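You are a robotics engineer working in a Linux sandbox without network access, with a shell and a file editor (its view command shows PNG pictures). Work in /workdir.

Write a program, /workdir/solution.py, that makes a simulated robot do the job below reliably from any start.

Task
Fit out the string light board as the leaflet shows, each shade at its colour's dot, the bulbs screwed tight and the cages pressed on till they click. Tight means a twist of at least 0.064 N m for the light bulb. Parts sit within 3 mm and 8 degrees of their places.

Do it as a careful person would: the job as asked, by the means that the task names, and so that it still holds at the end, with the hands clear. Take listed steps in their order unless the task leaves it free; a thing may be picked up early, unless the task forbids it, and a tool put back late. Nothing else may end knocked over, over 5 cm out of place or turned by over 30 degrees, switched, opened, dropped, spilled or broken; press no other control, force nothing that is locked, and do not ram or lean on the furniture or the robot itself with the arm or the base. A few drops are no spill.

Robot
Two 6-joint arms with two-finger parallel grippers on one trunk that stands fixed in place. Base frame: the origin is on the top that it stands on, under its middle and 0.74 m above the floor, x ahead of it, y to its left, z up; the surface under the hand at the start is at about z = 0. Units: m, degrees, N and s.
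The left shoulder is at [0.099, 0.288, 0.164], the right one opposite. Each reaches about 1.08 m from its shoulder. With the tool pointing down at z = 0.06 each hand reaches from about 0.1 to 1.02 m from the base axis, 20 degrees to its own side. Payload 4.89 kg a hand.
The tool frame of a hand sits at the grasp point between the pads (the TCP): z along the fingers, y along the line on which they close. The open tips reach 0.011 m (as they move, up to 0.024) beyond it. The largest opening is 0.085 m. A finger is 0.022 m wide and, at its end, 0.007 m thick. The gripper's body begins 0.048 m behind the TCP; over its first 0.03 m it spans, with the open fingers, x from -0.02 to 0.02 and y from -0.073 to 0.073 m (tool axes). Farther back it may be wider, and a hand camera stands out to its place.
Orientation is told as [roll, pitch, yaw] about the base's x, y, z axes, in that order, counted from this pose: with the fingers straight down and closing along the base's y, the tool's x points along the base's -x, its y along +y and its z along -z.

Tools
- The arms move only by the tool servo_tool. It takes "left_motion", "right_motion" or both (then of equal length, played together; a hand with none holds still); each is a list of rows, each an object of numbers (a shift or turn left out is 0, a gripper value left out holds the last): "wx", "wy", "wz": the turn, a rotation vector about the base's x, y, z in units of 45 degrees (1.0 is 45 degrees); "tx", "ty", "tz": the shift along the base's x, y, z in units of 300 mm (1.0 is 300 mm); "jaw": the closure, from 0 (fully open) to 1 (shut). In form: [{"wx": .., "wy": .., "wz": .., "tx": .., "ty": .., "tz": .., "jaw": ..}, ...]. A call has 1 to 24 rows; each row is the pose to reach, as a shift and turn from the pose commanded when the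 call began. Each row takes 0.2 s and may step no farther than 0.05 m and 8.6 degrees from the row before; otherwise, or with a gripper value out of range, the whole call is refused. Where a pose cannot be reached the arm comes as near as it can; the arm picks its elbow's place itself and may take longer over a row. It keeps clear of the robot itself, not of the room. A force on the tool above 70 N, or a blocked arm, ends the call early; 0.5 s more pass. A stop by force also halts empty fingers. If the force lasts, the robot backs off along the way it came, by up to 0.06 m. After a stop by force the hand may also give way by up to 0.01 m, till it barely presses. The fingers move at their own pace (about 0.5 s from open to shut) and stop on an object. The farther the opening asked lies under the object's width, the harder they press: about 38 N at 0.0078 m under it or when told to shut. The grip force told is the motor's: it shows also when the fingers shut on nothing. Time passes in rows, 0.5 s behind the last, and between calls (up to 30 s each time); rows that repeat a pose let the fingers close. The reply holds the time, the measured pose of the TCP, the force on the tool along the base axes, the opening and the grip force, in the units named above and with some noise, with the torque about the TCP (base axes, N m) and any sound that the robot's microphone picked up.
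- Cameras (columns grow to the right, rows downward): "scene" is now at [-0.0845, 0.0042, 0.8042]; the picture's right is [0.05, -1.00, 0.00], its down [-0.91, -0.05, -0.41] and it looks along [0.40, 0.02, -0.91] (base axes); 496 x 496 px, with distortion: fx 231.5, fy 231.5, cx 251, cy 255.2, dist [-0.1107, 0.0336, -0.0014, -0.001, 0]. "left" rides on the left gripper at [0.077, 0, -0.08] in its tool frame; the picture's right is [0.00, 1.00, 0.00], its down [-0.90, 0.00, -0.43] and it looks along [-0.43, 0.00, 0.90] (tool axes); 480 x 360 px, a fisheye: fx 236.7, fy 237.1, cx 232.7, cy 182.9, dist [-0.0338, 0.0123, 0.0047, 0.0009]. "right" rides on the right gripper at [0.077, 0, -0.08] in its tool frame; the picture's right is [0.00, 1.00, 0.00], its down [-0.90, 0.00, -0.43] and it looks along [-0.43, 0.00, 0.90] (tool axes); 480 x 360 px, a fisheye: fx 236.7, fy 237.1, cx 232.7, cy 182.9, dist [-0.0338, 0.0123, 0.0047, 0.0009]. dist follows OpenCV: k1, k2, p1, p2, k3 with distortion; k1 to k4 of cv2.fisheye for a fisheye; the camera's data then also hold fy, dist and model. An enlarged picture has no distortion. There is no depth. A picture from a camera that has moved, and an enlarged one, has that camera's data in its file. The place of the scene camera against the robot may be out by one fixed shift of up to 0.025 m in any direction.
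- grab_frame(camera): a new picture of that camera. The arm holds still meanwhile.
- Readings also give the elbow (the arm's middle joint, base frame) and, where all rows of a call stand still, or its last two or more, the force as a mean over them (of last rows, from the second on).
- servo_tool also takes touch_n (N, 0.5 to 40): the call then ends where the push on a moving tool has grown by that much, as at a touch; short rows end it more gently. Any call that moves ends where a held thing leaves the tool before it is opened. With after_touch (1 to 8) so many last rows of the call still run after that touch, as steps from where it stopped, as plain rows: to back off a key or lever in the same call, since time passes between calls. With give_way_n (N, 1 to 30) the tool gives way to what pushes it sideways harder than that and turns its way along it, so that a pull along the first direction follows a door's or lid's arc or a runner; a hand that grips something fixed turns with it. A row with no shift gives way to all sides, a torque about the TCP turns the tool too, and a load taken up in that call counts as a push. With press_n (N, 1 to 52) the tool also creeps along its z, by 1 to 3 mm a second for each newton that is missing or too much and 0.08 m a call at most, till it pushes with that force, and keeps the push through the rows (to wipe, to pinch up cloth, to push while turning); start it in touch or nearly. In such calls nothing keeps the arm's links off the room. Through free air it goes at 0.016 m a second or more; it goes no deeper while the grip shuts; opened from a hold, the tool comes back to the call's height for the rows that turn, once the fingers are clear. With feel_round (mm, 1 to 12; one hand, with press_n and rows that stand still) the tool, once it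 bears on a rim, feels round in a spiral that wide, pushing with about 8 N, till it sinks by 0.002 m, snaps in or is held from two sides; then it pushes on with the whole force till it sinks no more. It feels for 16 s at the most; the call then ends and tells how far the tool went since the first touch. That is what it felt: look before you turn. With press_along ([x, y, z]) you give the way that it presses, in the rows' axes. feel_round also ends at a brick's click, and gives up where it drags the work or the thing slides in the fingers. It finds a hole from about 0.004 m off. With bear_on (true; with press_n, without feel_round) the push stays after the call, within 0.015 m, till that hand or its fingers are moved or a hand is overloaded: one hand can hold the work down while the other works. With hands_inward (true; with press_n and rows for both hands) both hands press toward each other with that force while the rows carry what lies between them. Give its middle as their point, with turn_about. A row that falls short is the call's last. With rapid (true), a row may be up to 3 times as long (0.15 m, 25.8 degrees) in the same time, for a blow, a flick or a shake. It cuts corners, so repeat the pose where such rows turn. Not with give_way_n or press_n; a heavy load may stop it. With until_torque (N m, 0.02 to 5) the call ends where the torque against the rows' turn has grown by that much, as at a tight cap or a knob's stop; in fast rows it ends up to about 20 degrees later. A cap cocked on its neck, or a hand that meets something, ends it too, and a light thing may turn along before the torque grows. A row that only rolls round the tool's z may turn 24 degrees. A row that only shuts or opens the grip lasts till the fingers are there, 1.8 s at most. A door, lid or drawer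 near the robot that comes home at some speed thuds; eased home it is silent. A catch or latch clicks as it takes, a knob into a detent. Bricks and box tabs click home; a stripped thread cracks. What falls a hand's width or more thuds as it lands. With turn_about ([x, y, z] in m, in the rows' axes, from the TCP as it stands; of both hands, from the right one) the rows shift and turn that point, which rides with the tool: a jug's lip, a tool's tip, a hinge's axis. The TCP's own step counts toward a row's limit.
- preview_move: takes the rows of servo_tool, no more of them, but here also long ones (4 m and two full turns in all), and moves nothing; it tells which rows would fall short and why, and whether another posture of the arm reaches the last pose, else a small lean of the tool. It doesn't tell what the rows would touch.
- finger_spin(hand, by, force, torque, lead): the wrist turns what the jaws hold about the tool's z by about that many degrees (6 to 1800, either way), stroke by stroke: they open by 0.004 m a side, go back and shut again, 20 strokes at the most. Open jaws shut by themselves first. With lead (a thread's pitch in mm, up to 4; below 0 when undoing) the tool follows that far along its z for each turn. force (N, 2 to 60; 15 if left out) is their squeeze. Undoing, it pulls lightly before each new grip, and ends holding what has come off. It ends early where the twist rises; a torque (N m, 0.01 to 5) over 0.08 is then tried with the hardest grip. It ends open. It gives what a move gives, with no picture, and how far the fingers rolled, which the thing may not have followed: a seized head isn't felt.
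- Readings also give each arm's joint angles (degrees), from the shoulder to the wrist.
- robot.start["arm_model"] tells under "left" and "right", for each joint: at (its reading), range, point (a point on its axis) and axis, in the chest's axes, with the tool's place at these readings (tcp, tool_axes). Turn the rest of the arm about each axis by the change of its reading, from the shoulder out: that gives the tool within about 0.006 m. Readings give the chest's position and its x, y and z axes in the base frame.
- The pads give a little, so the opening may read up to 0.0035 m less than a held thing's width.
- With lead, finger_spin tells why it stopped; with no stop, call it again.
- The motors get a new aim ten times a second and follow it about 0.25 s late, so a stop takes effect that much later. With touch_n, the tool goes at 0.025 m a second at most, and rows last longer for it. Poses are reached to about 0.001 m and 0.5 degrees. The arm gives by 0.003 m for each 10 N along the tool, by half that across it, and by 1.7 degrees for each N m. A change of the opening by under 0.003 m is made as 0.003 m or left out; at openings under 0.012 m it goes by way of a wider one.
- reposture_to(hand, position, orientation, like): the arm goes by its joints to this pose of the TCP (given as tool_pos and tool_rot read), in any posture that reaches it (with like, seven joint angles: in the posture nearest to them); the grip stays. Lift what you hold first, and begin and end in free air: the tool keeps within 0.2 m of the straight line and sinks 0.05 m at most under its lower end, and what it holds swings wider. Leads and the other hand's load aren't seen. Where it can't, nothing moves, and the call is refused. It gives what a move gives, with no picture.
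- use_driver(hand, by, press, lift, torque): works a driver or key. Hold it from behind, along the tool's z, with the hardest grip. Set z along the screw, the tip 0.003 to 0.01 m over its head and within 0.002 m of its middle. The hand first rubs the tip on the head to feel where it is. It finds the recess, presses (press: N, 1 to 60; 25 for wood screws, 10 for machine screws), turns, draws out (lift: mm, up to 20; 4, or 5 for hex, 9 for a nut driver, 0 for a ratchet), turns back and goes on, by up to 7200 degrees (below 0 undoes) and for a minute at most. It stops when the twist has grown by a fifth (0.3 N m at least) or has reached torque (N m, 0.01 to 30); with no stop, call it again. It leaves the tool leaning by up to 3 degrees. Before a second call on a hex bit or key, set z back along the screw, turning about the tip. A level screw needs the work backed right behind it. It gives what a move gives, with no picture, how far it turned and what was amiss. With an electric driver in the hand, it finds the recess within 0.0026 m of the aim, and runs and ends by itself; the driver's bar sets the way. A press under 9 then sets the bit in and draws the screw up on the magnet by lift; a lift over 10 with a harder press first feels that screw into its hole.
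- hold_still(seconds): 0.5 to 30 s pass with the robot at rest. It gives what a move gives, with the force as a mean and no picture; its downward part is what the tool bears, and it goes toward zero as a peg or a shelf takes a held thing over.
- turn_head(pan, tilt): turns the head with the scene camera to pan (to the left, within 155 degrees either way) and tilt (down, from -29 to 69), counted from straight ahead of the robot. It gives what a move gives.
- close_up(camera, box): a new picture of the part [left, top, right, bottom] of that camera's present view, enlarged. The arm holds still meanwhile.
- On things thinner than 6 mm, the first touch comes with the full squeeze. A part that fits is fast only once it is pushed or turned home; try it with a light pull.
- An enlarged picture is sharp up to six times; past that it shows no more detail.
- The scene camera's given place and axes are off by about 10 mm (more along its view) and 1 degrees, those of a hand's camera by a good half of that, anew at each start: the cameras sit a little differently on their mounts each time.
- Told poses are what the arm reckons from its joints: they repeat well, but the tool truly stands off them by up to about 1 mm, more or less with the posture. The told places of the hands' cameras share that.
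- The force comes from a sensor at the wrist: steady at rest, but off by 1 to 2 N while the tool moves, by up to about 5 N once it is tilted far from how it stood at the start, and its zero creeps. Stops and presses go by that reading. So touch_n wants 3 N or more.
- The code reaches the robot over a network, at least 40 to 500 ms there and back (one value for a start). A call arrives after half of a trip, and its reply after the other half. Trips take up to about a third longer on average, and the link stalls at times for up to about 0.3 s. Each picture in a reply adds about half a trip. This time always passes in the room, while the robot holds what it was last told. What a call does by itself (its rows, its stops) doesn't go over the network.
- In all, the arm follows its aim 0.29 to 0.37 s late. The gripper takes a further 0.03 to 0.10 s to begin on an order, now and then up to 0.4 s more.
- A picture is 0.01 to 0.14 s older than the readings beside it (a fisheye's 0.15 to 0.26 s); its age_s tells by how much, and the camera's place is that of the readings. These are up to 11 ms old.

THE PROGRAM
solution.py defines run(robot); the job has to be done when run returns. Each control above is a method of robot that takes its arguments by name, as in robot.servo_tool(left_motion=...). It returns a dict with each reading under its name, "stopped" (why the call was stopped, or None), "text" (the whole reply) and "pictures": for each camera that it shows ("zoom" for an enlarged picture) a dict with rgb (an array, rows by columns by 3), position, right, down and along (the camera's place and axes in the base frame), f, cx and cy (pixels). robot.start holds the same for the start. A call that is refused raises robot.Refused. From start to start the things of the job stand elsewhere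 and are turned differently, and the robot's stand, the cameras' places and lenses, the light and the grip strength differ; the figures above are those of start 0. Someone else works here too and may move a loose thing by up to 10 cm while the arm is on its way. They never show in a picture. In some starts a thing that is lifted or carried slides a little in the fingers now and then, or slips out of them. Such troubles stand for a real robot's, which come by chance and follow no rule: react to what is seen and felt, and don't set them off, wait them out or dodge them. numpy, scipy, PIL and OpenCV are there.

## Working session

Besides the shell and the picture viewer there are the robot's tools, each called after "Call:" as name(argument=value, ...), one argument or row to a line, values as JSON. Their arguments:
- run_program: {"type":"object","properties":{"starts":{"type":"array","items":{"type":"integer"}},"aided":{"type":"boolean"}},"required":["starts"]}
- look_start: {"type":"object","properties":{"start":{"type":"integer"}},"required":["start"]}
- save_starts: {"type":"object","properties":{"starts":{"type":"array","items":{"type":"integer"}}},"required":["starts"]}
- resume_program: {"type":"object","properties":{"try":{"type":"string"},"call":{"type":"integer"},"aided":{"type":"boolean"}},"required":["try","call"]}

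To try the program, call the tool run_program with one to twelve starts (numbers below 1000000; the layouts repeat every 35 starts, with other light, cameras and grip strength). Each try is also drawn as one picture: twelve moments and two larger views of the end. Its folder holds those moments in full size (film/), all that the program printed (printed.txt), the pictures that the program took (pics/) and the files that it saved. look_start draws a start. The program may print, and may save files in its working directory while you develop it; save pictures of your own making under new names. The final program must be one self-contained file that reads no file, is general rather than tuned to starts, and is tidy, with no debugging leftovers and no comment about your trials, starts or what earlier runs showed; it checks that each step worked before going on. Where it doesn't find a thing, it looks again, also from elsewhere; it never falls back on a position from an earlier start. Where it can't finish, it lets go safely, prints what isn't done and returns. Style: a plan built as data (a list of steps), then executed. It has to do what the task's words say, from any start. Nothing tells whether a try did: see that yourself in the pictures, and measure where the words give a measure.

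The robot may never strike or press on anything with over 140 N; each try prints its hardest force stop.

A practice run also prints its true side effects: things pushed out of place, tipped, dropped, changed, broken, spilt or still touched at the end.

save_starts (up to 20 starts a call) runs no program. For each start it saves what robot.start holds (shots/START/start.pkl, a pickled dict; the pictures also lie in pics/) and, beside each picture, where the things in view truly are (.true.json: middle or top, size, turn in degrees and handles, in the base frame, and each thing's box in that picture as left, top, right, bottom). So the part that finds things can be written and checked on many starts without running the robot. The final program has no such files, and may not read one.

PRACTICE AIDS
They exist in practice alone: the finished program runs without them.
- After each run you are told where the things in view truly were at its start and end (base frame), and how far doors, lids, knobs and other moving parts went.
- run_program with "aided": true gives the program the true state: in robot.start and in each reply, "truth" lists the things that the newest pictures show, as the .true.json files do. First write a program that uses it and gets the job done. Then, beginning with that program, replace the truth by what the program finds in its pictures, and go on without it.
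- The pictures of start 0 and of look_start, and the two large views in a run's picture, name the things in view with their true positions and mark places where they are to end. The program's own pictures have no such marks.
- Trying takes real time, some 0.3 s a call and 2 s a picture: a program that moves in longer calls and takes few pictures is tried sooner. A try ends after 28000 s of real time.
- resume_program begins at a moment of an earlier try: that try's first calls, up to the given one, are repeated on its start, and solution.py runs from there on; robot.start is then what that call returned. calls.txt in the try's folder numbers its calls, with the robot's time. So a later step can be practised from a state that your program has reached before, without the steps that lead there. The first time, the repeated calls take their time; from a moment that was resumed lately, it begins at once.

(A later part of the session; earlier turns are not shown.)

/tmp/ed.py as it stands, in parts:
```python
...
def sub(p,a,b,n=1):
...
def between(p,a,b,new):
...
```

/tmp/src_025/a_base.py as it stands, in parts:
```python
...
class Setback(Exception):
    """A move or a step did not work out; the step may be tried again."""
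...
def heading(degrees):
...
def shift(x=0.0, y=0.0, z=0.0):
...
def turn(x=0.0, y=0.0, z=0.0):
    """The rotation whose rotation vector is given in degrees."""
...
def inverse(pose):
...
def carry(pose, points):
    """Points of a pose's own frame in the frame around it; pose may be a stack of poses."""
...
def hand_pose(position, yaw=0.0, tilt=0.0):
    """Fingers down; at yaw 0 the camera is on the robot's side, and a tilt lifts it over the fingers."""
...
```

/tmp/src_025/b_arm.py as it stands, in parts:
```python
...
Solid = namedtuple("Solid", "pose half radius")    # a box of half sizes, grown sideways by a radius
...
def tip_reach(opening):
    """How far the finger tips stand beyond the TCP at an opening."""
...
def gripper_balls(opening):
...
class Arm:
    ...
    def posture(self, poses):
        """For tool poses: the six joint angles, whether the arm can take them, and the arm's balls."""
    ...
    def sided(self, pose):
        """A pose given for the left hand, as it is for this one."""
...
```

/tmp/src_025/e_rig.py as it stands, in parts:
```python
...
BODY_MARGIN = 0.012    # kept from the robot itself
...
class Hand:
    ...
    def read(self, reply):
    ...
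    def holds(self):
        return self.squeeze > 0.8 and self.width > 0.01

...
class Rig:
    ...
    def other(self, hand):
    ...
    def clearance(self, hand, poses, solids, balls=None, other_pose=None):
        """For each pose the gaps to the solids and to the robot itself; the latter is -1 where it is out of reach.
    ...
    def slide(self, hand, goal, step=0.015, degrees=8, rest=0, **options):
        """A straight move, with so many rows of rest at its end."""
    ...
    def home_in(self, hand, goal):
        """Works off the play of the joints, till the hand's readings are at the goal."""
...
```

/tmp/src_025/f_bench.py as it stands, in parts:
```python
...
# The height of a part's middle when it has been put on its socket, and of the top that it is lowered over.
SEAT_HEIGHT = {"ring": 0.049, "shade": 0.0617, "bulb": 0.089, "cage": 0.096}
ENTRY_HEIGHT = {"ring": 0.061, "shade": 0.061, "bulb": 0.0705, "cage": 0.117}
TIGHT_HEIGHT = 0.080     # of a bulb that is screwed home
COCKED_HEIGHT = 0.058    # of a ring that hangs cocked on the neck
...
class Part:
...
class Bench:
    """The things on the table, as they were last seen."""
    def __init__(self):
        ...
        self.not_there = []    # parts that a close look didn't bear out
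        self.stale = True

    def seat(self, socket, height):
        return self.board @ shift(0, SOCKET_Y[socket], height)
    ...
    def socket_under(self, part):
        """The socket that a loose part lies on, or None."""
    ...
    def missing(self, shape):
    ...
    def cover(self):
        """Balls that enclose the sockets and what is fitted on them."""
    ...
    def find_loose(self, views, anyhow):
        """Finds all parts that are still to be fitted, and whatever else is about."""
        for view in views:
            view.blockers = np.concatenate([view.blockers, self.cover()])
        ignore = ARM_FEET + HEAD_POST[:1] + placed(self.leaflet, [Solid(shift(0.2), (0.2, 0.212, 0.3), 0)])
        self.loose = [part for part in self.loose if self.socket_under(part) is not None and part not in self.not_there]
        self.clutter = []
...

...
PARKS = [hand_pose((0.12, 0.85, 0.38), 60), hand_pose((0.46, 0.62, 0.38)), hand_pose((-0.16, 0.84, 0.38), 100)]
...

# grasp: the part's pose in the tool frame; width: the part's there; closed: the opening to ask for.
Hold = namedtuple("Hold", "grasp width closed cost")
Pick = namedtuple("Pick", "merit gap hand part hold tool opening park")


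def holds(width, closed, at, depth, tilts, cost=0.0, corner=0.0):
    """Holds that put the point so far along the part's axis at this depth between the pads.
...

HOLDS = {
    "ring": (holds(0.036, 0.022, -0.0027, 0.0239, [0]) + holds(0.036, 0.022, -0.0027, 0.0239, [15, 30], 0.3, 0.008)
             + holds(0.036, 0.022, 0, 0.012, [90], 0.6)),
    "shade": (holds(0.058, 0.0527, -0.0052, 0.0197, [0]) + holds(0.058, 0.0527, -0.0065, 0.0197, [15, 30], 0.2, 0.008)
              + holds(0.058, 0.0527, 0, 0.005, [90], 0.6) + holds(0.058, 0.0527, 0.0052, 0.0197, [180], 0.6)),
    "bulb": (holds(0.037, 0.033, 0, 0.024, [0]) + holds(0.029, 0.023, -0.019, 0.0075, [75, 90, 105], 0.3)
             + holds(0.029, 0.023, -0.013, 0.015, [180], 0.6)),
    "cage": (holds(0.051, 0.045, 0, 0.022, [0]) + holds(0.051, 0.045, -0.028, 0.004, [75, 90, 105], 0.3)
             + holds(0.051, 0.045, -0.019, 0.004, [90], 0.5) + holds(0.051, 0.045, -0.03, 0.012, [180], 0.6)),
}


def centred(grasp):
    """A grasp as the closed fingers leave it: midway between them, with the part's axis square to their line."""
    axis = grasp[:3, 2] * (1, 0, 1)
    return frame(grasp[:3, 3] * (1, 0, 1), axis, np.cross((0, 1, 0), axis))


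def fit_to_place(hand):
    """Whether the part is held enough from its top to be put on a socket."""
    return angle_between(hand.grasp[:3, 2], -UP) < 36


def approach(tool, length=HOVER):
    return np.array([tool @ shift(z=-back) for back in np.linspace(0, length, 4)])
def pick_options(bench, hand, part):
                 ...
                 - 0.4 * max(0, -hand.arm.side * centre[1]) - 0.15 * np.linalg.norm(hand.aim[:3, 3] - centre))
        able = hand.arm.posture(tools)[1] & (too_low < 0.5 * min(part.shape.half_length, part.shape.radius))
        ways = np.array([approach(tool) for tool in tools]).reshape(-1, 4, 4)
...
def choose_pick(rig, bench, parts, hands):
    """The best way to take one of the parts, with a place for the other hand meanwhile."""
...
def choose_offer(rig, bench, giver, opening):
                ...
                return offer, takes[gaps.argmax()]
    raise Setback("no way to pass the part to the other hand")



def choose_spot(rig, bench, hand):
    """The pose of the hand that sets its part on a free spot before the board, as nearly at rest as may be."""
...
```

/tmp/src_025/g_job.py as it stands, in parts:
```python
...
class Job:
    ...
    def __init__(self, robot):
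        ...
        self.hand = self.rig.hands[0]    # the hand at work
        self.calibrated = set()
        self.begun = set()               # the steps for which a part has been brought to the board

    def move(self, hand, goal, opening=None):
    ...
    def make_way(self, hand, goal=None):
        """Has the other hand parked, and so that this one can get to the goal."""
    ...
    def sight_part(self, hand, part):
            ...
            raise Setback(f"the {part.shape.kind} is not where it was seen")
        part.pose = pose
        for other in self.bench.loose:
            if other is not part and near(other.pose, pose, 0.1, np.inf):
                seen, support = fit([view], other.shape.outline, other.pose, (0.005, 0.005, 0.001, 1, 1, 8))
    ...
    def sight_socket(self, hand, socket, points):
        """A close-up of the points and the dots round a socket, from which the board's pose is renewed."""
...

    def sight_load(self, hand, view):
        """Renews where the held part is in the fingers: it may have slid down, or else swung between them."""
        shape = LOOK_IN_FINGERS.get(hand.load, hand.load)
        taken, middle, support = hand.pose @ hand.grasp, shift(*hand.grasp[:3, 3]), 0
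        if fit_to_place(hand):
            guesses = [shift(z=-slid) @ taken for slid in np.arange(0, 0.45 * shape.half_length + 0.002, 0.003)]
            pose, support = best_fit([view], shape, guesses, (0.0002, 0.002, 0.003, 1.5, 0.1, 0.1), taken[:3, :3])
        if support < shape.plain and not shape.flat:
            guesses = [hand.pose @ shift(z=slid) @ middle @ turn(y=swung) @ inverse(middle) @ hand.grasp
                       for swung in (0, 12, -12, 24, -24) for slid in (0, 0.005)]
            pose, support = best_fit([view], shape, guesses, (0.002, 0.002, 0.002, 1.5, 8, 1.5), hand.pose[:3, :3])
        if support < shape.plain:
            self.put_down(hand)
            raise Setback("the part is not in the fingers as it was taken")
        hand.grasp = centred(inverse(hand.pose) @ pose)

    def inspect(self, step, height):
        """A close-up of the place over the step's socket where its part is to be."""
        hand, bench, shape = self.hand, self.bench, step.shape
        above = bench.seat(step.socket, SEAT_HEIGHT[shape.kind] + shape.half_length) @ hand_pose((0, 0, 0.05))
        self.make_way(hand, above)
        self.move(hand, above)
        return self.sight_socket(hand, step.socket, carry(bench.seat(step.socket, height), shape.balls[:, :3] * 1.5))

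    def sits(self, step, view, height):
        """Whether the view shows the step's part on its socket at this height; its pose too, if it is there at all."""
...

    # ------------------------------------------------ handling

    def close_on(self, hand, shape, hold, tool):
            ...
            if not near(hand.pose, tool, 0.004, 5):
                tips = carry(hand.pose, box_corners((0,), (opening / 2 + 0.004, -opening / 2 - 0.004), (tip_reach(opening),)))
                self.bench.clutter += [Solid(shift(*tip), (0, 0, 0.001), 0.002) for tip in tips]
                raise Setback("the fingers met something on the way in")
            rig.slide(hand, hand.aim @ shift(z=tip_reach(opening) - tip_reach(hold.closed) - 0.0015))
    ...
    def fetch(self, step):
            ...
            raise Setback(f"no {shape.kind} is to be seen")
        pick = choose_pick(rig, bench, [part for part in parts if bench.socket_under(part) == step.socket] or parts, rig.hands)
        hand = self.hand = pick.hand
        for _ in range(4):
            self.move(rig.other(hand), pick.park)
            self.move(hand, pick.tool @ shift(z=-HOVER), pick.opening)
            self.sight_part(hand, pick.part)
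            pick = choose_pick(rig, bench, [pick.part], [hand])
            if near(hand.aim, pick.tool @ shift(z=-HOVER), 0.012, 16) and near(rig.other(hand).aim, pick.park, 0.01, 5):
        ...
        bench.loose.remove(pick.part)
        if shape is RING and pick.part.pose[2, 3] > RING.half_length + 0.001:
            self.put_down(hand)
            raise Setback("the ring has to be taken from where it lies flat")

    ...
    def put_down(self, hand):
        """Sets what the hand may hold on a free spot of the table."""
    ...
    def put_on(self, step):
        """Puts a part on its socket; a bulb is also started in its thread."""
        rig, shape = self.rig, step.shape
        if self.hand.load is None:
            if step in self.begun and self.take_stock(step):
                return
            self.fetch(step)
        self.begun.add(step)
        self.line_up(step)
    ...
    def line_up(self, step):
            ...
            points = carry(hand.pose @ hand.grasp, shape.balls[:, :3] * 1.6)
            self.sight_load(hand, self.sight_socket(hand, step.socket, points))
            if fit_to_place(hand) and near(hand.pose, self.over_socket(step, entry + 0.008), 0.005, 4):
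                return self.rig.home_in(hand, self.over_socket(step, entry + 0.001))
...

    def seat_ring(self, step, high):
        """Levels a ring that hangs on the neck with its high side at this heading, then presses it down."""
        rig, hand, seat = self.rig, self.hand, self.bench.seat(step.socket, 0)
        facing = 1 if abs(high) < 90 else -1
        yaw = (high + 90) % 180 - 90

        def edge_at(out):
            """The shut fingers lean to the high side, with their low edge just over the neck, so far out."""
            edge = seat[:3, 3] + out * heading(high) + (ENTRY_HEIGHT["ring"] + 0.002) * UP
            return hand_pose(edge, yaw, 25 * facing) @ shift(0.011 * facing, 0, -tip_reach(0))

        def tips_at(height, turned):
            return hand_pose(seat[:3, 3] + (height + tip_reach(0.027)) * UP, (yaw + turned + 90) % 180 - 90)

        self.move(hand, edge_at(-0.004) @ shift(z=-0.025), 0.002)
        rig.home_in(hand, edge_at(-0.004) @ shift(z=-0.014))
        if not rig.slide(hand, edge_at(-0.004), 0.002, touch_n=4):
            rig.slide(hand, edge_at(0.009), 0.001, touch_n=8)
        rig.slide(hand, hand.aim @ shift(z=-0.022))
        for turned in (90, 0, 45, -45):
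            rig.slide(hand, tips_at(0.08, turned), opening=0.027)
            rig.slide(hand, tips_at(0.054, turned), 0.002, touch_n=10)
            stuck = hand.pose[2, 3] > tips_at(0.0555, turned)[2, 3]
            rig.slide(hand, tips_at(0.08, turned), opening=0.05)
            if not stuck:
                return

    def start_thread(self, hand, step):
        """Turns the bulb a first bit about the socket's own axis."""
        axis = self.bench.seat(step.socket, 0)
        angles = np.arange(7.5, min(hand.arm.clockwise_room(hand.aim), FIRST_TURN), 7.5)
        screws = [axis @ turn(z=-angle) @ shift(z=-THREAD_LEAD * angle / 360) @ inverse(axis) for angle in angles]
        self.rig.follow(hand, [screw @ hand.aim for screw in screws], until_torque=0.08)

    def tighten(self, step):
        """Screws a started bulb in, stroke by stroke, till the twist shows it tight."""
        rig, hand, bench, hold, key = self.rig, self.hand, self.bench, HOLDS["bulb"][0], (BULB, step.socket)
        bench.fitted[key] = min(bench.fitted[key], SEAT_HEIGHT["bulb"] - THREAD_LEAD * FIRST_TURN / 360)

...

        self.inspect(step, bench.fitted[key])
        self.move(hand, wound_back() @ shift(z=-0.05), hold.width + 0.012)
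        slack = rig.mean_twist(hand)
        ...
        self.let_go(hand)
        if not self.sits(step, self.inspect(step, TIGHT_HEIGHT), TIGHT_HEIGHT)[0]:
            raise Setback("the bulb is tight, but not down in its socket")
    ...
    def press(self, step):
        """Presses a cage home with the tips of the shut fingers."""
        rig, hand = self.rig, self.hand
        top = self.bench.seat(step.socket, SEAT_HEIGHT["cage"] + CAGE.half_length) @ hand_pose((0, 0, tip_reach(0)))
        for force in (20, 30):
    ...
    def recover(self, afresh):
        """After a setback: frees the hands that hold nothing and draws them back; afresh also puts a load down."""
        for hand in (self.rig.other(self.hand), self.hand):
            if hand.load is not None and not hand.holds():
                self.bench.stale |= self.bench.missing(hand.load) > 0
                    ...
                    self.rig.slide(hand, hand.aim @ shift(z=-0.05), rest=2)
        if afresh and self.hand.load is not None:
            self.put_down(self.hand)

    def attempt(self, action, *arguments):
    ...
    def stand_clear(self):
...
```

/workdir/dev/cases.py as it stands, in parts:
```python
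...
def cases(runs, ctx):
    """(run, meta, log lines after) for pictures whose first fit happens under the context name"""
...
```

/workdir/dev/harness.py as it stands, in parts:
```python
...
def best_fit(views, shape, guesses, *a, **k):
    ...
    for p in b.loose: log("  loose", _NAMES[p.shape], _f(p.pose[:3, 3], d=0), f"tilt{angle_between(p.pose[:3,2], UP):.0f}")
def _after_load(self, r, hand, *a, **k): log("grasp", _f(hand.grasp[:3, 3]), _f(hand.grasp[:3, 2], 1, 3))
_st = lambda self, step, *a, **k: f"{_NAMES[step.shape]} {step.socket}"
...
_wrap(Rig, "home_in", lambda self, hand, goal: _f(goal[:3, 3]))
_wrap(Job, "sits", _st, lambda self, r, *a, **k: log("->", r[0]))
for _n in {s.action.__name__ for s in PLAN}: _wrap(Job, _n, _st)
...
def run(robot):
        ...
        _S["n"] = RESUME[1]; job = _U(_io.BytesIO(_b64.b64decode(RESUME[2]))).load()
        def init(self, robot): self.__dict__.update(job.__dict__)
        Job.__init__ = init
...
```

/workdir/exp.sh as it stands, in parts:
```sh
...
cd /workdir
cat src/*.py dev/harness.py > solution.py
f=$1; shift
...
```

View /tmp/m.png

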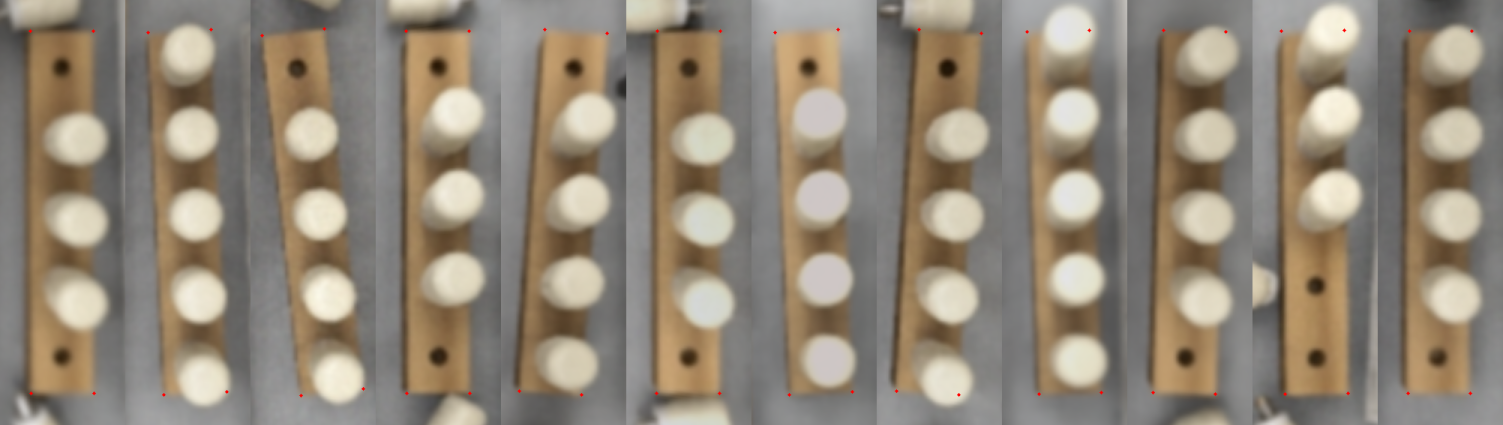

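```bash
cd /workdir && cat > /tmp/e3.py <<'P'
exec(open('/tmp/ed.py').read())
F='src/f_bench.py'; G='src/g_job.py'
sub('src/e_rig.py','self.width > 0.01','self.width > 0.007')
sub(F,'''"bulb": 0.089,''','''"bulb": 0.0885,''')
sub(F,'''        for view in views:
            view.blockers = np.concatenate([view.blockers, self.cover()])
''','''        for view in views:
            view.blockers = np.concatenate([view.blockers, self.cover()])
        self.tray = fit_tray(best_views(views, self.tray[:3, 3], 4), self.tray, 0.012)
''')
sub(F,'''# grasp: the part's pose in the tool frame; width: the part's there; closed: the opening to ask for.
''','''# grasp: the part's pose in the tool frame; width: the part's there; closed: the opening to ask for.
# A hold that costs MAKESHIFT serves only to move the part to where it can be taken better.
MAKESHIFT = 0.9
''')
between(F,'HOLDS = {','def centred','''HOLDS = {
    "ring": [*holds(0.036, 0.022, -0.0027, 0.0239, [0]),
             *holds(0.036, 0.022, -0.0027, 0.0239, [15, 30], 0.3, 0.008),
             *holds(0.036, 0.022, 0, 0.012, [90], MAKESHIFT)],
    "shade": [*holds(0.058, 0.0527, -0.0052, 0.0197, [0]),
              *holds(0.058, 0.0527, -0.0065, 0.0197, [15, 30], 0.2, 0.008),
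              *holds(0.058, 0.0527, 0, 0.005, [90], 0.6),
              *holds(0.058, 0.0527, 0.0052, 0.0197, [180], 0.6)],
    "bulb": [*holds(0.037, 0.033, 0, 0.024, [0]),
             *holds(0.029, 0.023, -0.019, 0.0075, [75, 90, 105], 0.3),
             *holds(0.029, 0.023, -0.019, 0.017, [90], 0.5),
             *holds(0.013, 0.007, -0.030, 0.012, [75, 90, 105], 0.45),
             *holds(0.029, 0.023, -0.013, 0.015, [180], 0.6),
             *holds(0.037, 0.032, 0.012, 0.014, [90], MAKESHIFT),
             *holds(0.037, 0.032, 0.022, 0.014, [90], MAKESHIFT)],
    "cage": [*holds(0.051, 0.045, 0, 0.022, [0]),
             *holds(0.051, 0.045, -0.028, 0.004, [75, 90, 105], 0.3),
             *holds(0.051, 0.045, -0.019, 0.004, [90], 0.5),
             *holds(0.051, 0.045, -0.03, 0.012, [180], 0.6),
             *holds(0.051, 0.045, 0.010, 0.008, [90], MAKESHIFT)],
}


''')
sub(F,'''other hand")



def''','''other hand")


def''')
sub(G,'''        part.pose = pose
        for other''','''        part.pose = pose
        self.bench.tray = fit_tray([view], self.bench.tray, 0.004)
        for other''')
between(G,'    def sight_load(','    def inspect(','''    def sight_load(self, hand, view):
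        """Renews where the held part is in the fingers: it may have slid down, or else swung between them.

        Held from its top, it is midway between the fingers; the camera's place is trimmed till it shows so.
        """
        shape = LOOK_IN_FINGERS.get(hand.load, hand.load)
        taken, middle, support = hand.pose @ hand.grasp, shift(*hand.grasp[:3, 3]), 0
        if fit_to_place(hand):
            guesses = [shift(z=-slid) @ taken for slid in np.arange(0, 0.45 * shape.half_length + 0.002, 0.003)]
            pose, support = best_fit([view], shape, guesses, (0.002, 0.002, 0.003, 0.3, 0.3, 0.3))
            if support > 1.2 * shape.plain:
                hand.camera.correction = shift(-carry(inverse(hand.pose), pose[:3, 3])[1]) @ hand.camera.correction
        if support < shape.plain and not shape.flat:
            guesses = [hand.pose @ shift(z=slid) @ middle @ turn(y=swung) @ inverse(middle) @ hand.grasp
                       for swung in (0, 12, -12, 24, -24) for slid in (0, 0.005)]
            pose, support = best_fit([view], shape, guesses, (0.002, 0.002, 0.002, 1.5, 8, 1.5), hand.pose[:3, :3])
        if support < shape.plain:
            self.put_down(hand)
            raise Setback("the part is not in the fingers as it was taken")
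        hand.grasp = centred(inverse(hand.pose) @ pose)

''')
between(G,'    def sits(','    # ------------------------------------------------ handling','''    def sits(self, step, view, height, leeway=0.002):
        """Whether the view shows the step's part upright on its socket, at this height or within the leeway of it."""
        guesses = [self.bench.seat(step.socket, height + high) for high in (0, 2 * leeway / 3, -2 * leeway / 3)]
        pose, support = best_fit([view], step.shape, guesses, (0.0015, 0.0015, 0.003, 1, 1, 1))
        return support > 1.2 * step.shape.plain and abs(pose[2, 3] - height) < leeway

    def perched(self, step, view):
        """The pose of the step's part if the view shows it on the socket in any way at all, else None."""
        shape, seat = step.shape, self.bench.seat(step.socket, SEAT_HEIGHT[step.shape.kind])
        guesses = [seat @ shift(z=high) @ turn(*tilt) for high in (0, 0.008, 0.016)
                   for tilt in ((0, 0), (0, 30), (0, -30), (25, 0), (-25, 0))]
        pose, support = best_fit([view], shape, guesses, (0.0015, 0.0015, 0.006, 8, 8, 8))
        tinted = likeness(shape.colour, view.colours(carry(seat, circle(0.8 * shape.radius, 0.008))[None])).mean()
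        return pose if support > 0.8 * shape.plain or (shape.flat and tinted > 0.25) else None

    def take_stock(self, step):
        """Notes whether the step's part is fitted, lies loose on its socket or isn't there; rights a cocked ring."""
        bench, key, height = self.bench, (step.shape, step.socket), SEAT_HEIGHT[step.shape.kind]
        for _ in range(4):
            view = self.inspect(step, height)
            seated = self.sits(step, view, *SEATED.get(step.shape.kind, (height,)))
            pose = None if seated else self.perched(step, view)
            if pose is None or step.shape is not RING:
                break
            self.seat_ring(step, high_side(view, bench.seat(step.socket, COCKED_HEIGHT)))
        else:
            raise Setback("the ring hangs on the neck")
        bench.loose = [part for part in bench.loose if bench.socket_under(part) != step.socket]
        height = bench.fitted.pop(key, height)
        if seated:
            bench.fitted[key] = height
        elif pose is not None:
            bench.loose.append(Part(step.shape, pose))
        else:
            bench.stale |= bench.missing(step.shape) > 0
        return seated

''')
sub(G,'''self.sits(step, view, *SEATED.get(step.shape.kind, (height,)))''','''self.sits(step, view, *SEATED[step.shape.kind])''')
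sub(F,'''TIGHT_HEIGHT = 0.080 ''','''# The height at which a part counts as put on, and the leeway; a bulb may be anywhere in its thread.
SEATED = {"ring": (0.049, 0.002), "shade": (0.0617, 0.002), "bulb": (0.085, 0.007), "cage": (0.0955, 0.003)}
TIGHT_HEIGHT = 0.080 ''')
sub(G,'''self.bench.clutter += [Solid(shift(*tip), (0, 0, 0.001), 0.002) for tip in tips]''',
'''self.bench.clutter += [Solid(shift(*tip[:2]), (0, 0, tip[2]), 0.002) for tip in tips]''')
sub(G,'''        if shape is RING and pick.part.pose[2, 3] > RING.half_length + 0.001:
            self.put_down(hand)
            raise Setback("the ring has to be taken from where it lies flat")''','''        if pick.hold.cost == MAKESHIFT or (shape is RING and pick.part.pose[2, 3] > RING.half_length + 0.001):
            self.put_down(hand)
            raise Setback(f"the {shape.kind} had to be moved to where it can be taken well")''')
sub(G,'''            self.sight_load(hand, self.sight_socket(hand, step.socket, points))
''','''            view = self.sight_socket(hand, step.socket, points)
            self.sight_load(hand, view)
            self.bench.board = fit_board([view], self.bench.board)[0]
''')
between(G,'    def seat_ring(','    def start_thread(','''    def seat_ring(self, step, high):
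        """Levels a ring that hangs on the neck with its high side at this heading, then presses it down."""
        rig, bench = self.rig, self.bench

        def edge_at(out, facing):
            """The shut fingers lean to the high side, with their low edge just over the neck, so far out."""
            edge = bench.seat(step.socket, ENTRY_HEIGHT["ring"] + 0.002)[:3, 3] + out * heading(high)
            return hand_pose(edge, high + 90 - 90 * facing, 25 * facing) @ shift(0.011 * facing, 0, -tip_reach(0))

        def tips_at(height, turned):
            return hand_pose(bench.seat(step.socket, height + tip_reach(0.027))[:3, 3], (high + turned + 90) % 180 - 90)

        def ease(way):
            hand, facing = way
            park = rig.other(hand).arm.sided(PARKS[0])
            body = rig.clearance(hand, approach(edge_at(0, facing), 0.025), [], gripper_balls(0), park)[1].min()
            return min(body, BODY_MARGIN) + 0.002 * (hand is self.hand) + 0.001 * facing * heading(high)[0]

        hand, facing = max(((hand, facing) for hand in rig.hands for facing in (1, -1)), key=ease)
        if hand is not self.hand:
            self.hand = hand
            self.inspect(step, COCKED_HEIGHT)
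        self.make_way(hand, edge_at(-0.004, facing) @ shift(z=-0.025))
        self.move(hand, edge_at(-0.004, facing) @ shift(z=-0.025), 0.002)
        rig.home_in(hand, edge_at(-0.004, facing) @ shift(z=-0.014))
        if not rig.slide(hand, edge_at(-0.004, facing), 0.002, touch_n=4):
            rig.slide(hand, edge_at(0.009, facing), 0.001, touch_n=8)
        rig.slide(hand, hand.aim @ shift(z=-0.022))
        for turned in (90, 0, 45, -45):
            self.move(hand, tips_at(0.08, turned), 0.027)
            rig.slide(hand, tips_at(0.054, turned), 0.002, touch_n=10)
            stuck = hand.pose[2, 3] > tips_at(0.0555, turned)[2, 3]
            rig.slide(hand, tips_at(0.08, turned), opening=0.05)
            if not stuck:
                return

''')
sub(G,'''        rig, hand, bench, hold, key = self.rig, self.hand, self.bench, HOLDS["bulb"][0], (BULB, step.socket)
''','''        self.put_on(step)
        rig, hand, bench, hold, key = self.rig, self.hand, self.bench, HOLDS["bulb"][0], (BULB, step.socket)
''')
sub(G,'''        self.inspect(step, bench.fitted[key])
''','')
sub(G,'''TIGHT_HEIGHT), TIGHT_HEIGHT)[0]:''','''TIGHT_HEIGHT), TIGHT_HEIGHT, 0.002):''')
sub(G,'height, leeway=0.002):','height, leeway):')
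sub(G,'''        rig, hand = self.rig, self.hand
        top =''','''        self.put_on(step)
        rig, hand = self.rig, self.hand
        top =''')
sub(G,'''            if step in self.begun and self.take_stock(step):''','''            if (shape, step.socket) in self.begun and self.take_stock(step):''')
sub(G,'self.begun.add(step)','self.begun.add((shape, step.socket))')
sub(G,'''# the steps for which a part has been brought to the board''','''# (shape, socket) for each part that has been brought to the board''')
sub(G,'''        """Puts a part on its socket; a bulb is also started in its thread."""''','''        """Puts a part on its socket, unless it is seen to be there; a bulb is also started in its thread."""''')
sub(G,'''        if afresh and self.hand.load is not None:
            self.put_down(self.hand)
''','''        if afresh:
            self.stand_clear()
            self.hand = self.rig.other(self.hand)
''')
sub(G,'''afresh also puts a load down."""''','''afresh also clears the scene."""''')
sub('dev/harness.py','log("->", r[0]))','log("->", r)); _wrap(Job, "perched", _st, lambda self, r, *a, **k: log("->", r is not None))')
sub('dev/harness.py','''log("grasp", _f(hand.grasp[:3, 3]), _f(hand.grasp[:3, 2], 1, 3))''','''log("grasp", _f(hand.grasp[:3, 3]), _f(hand.grasp[:3, 2], 1, 3), hand.name, "corr", _f(hand.camera.correction[:3, 3]))''')
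sub('dev/harness.py','''        def init(self, robot):''','''        job.begun = {(s.shape, s.socket) if isinstance(s, Step) else s for s in job.begun}
        def init(self, robot):''')
P
python3 /tmp/e3.py; cat > /tmp/t4.py <<'P'
exec(open('/workdir/dev/lib.py').read()); exec(open('/workdir/dev/cases.py').read())
import collections
R=collections.defaultdict(list)
class J(Job):
    def __init__(s): s.bench=Bench()
j=J()
for m in cases(R25,'sits'):
    name,sock=m['path'][-1].split()[1:3]; sh=BYNAME[name]; sock=int(sock)
    j.bench.board=m['board'][1][0]; v=view_of(m)
    tight=m['path'][0].startswith('tighten')
    h,lee=(TIGHT_HEIGHT,0.002) if tight else SEATED[sh.kind]
    g=[j.bench.seat(sock,h+x) for x in (0,2*lee/3,-2*lee/3)]
    pose,s=best_fit([v],sh,g,(0.0015,0.0015,0.003,1,1,1))
    ok=s>1.2*sh.plain and abs(pose[2,3]-h)<lee
    R[sh.kind+('T' if tight else ''),ok].append((s,(pose[2,3]-h)*1e3,m['run'][9:],m['n']))
for k,v in sorted(R.items()):
    a=np.array([x[:2] for x in v]); print(k,len(v),'sup',a[:,0].min().round(2),a[:,0].max().round(2),'dz',a[:,1].min().round(1),a[:,1].max().round(1))
    if not k[1]: print('   ',[(round(s,2),round(d,1),r,n) for s,d,r,n in sorted(v,reverse=True)[:8]])
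P
python3 /tmp/t4.py | sed 's/np.float64//g'
```

```text
('bulb', np.True_) 55 sup 0.91 1.0 dz 1.4 3.1
('bulbT', np.True_) 55 sup 0.93 1.0 dz -0.4 0.8
('cage', np.True_) 52 sup 0.51 0.66 dz -0.2 1.2
('ring', np.False_) 40 sup 0.04 0.67 dz -2.4 5.0
    [((0.67), (5.0), '16', 136), ((0.56), (1.1), '19', 103), ((0.54), (3.0), '18', 151), ((0.51), (2.4), '15', 107), ((0.5), (2.3), '14', 141), ((0.49), (1.3), '13', 121), ((0.49), (1.3), '19', 176), ((0.48), (2.5), '41', 108)]
('ring', np.True_) 58 sup 0.77 0.86 dz -0.5 0.9
('shade', False) 1 sup 0.0 0.0 dz 0.1 0.1
    [(0.0, (0.1), '35', 279)]
('shade', np.True_) 59 sup 0.85 0.98 dz -0.7 0.9
```

```bash
cd /workdir && cat > /tmp/e4.py <<'P'
exec(open('/tmp/ed.py').read())
F='src/f_bench.py'; G='src/g_job.py'
sub(G,'support > 1.2 * step.shape.plain and abs','support > 1.3 * step.shape.plain and abs')
between(G,'''                tips = carry(hand.pose''','''                raise Setback("the fingers met''','')
sub(G,'''        pick = choose_pick(rig, bench, [part for part in parts if bench.socket_under(part) == step.socket] or parts, rig.hands)
        hand = self.hand = pick.hand
        for _ in range(4):
''','''        parts = [part for part in parts if bench.socket_under(part) == step.socket] or parts
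        pick = self.pick = choose_pick(rig, bench, parts, rig.hands)
        hand = self.hand = pick.hand
        for _ in range(4):
''')
sub(G,'''            pick = choose_pick(rig, bench, [pick.part], [hand])''','''            pick = self.pick = choose_pick(rig, bench, [pick.part], [hand])''')
sub(G,'''        self.calibrated = set()
''','''        self.pick = None                 # the way last chosen to take a part
        self.calibrated = set()
''')
sub(G,'''        for hand in (self.rig.other(self.hand), self.hand):
            if hand.load is not None and not hand.holds():''','''        if self.pick:
            self.bench.mishaps.append(self.pick.tool)
        for hand in (self.rig.other(self.hand), self.hand):
            if hand.load is not None and not hand.holds():''')
sub(F,'''        self.stale = True

    def seat''','''        self.mishaps = []      # poses of a hand taking a part that were followed by a setback
        self.stale = True

    def seat''')
sub(F,'''        able = hand.arm.posture(tools)[1] &''','''        for failed in bench.mishaps:
            alike = (np.abs(tools[:, :3, 1] @ failed[:3, 1]) > 0.92) & (tools[:, :3, 2] @ failed[:3, 2] > 0.98)
            merit -= 0.4 * alike * (np.linalg.norm(tools[:, :3, 3] - failed[:3, 3], axis=1) < 0.008)
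        able = hand.arm.posture(tools)[1] &''')
sub('dev/harness.py','''        def init(self, robot):''','''        job.__dict__.setdefault("pick", None); job.bench.__dict__.setdefault("mishaps", [])
        def init(self, robot):''')
P
python3 /tmp/e4.py; cat dev/exp_run.py; ./build.sh resume 025_start12 18 20
```

```text
def run(robot):
    spy = _S["spy"] = _Spy(robot)
    spy.grab_frame(camera="left"); B = [t for t in _S["truth"] if "board" in t["name"]]
    job = min((_U(_io.BytesIO(_b64.b64decode(s))).load() for s in EXP_STATES), key=lambda j: np.linalg.norm(j.bench.board[:2, 3] - (0, 0.014) - B[0]["centre"][:2]) if B else 0)
    _S["job"] = job; job.rig.call("hold_still", seconds=0.5)
    for h in job.rig.hands: h.aim, h.opening = h.pose, min(h.width, 0.085)
    for h in job.rig.hands:
        if not hasattr(h.camera, "greys"): h.camera.greys = []; job.rig.picture(h)
    job.hand = min(job.rig.hands, key=lambda h: h.pose[2, 3])
    try: experiment(job, job.rig, job.bench, job.hand)
    except Exception: log(_tb.format_exc()); raise
    finally: _pk.dump(dict(meta=_S["meta"], states={}), open("meta.pkl", "wb"))
call 546
```

```bash
cd /workdir && ./build.sh
```

```text
(no output)
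```

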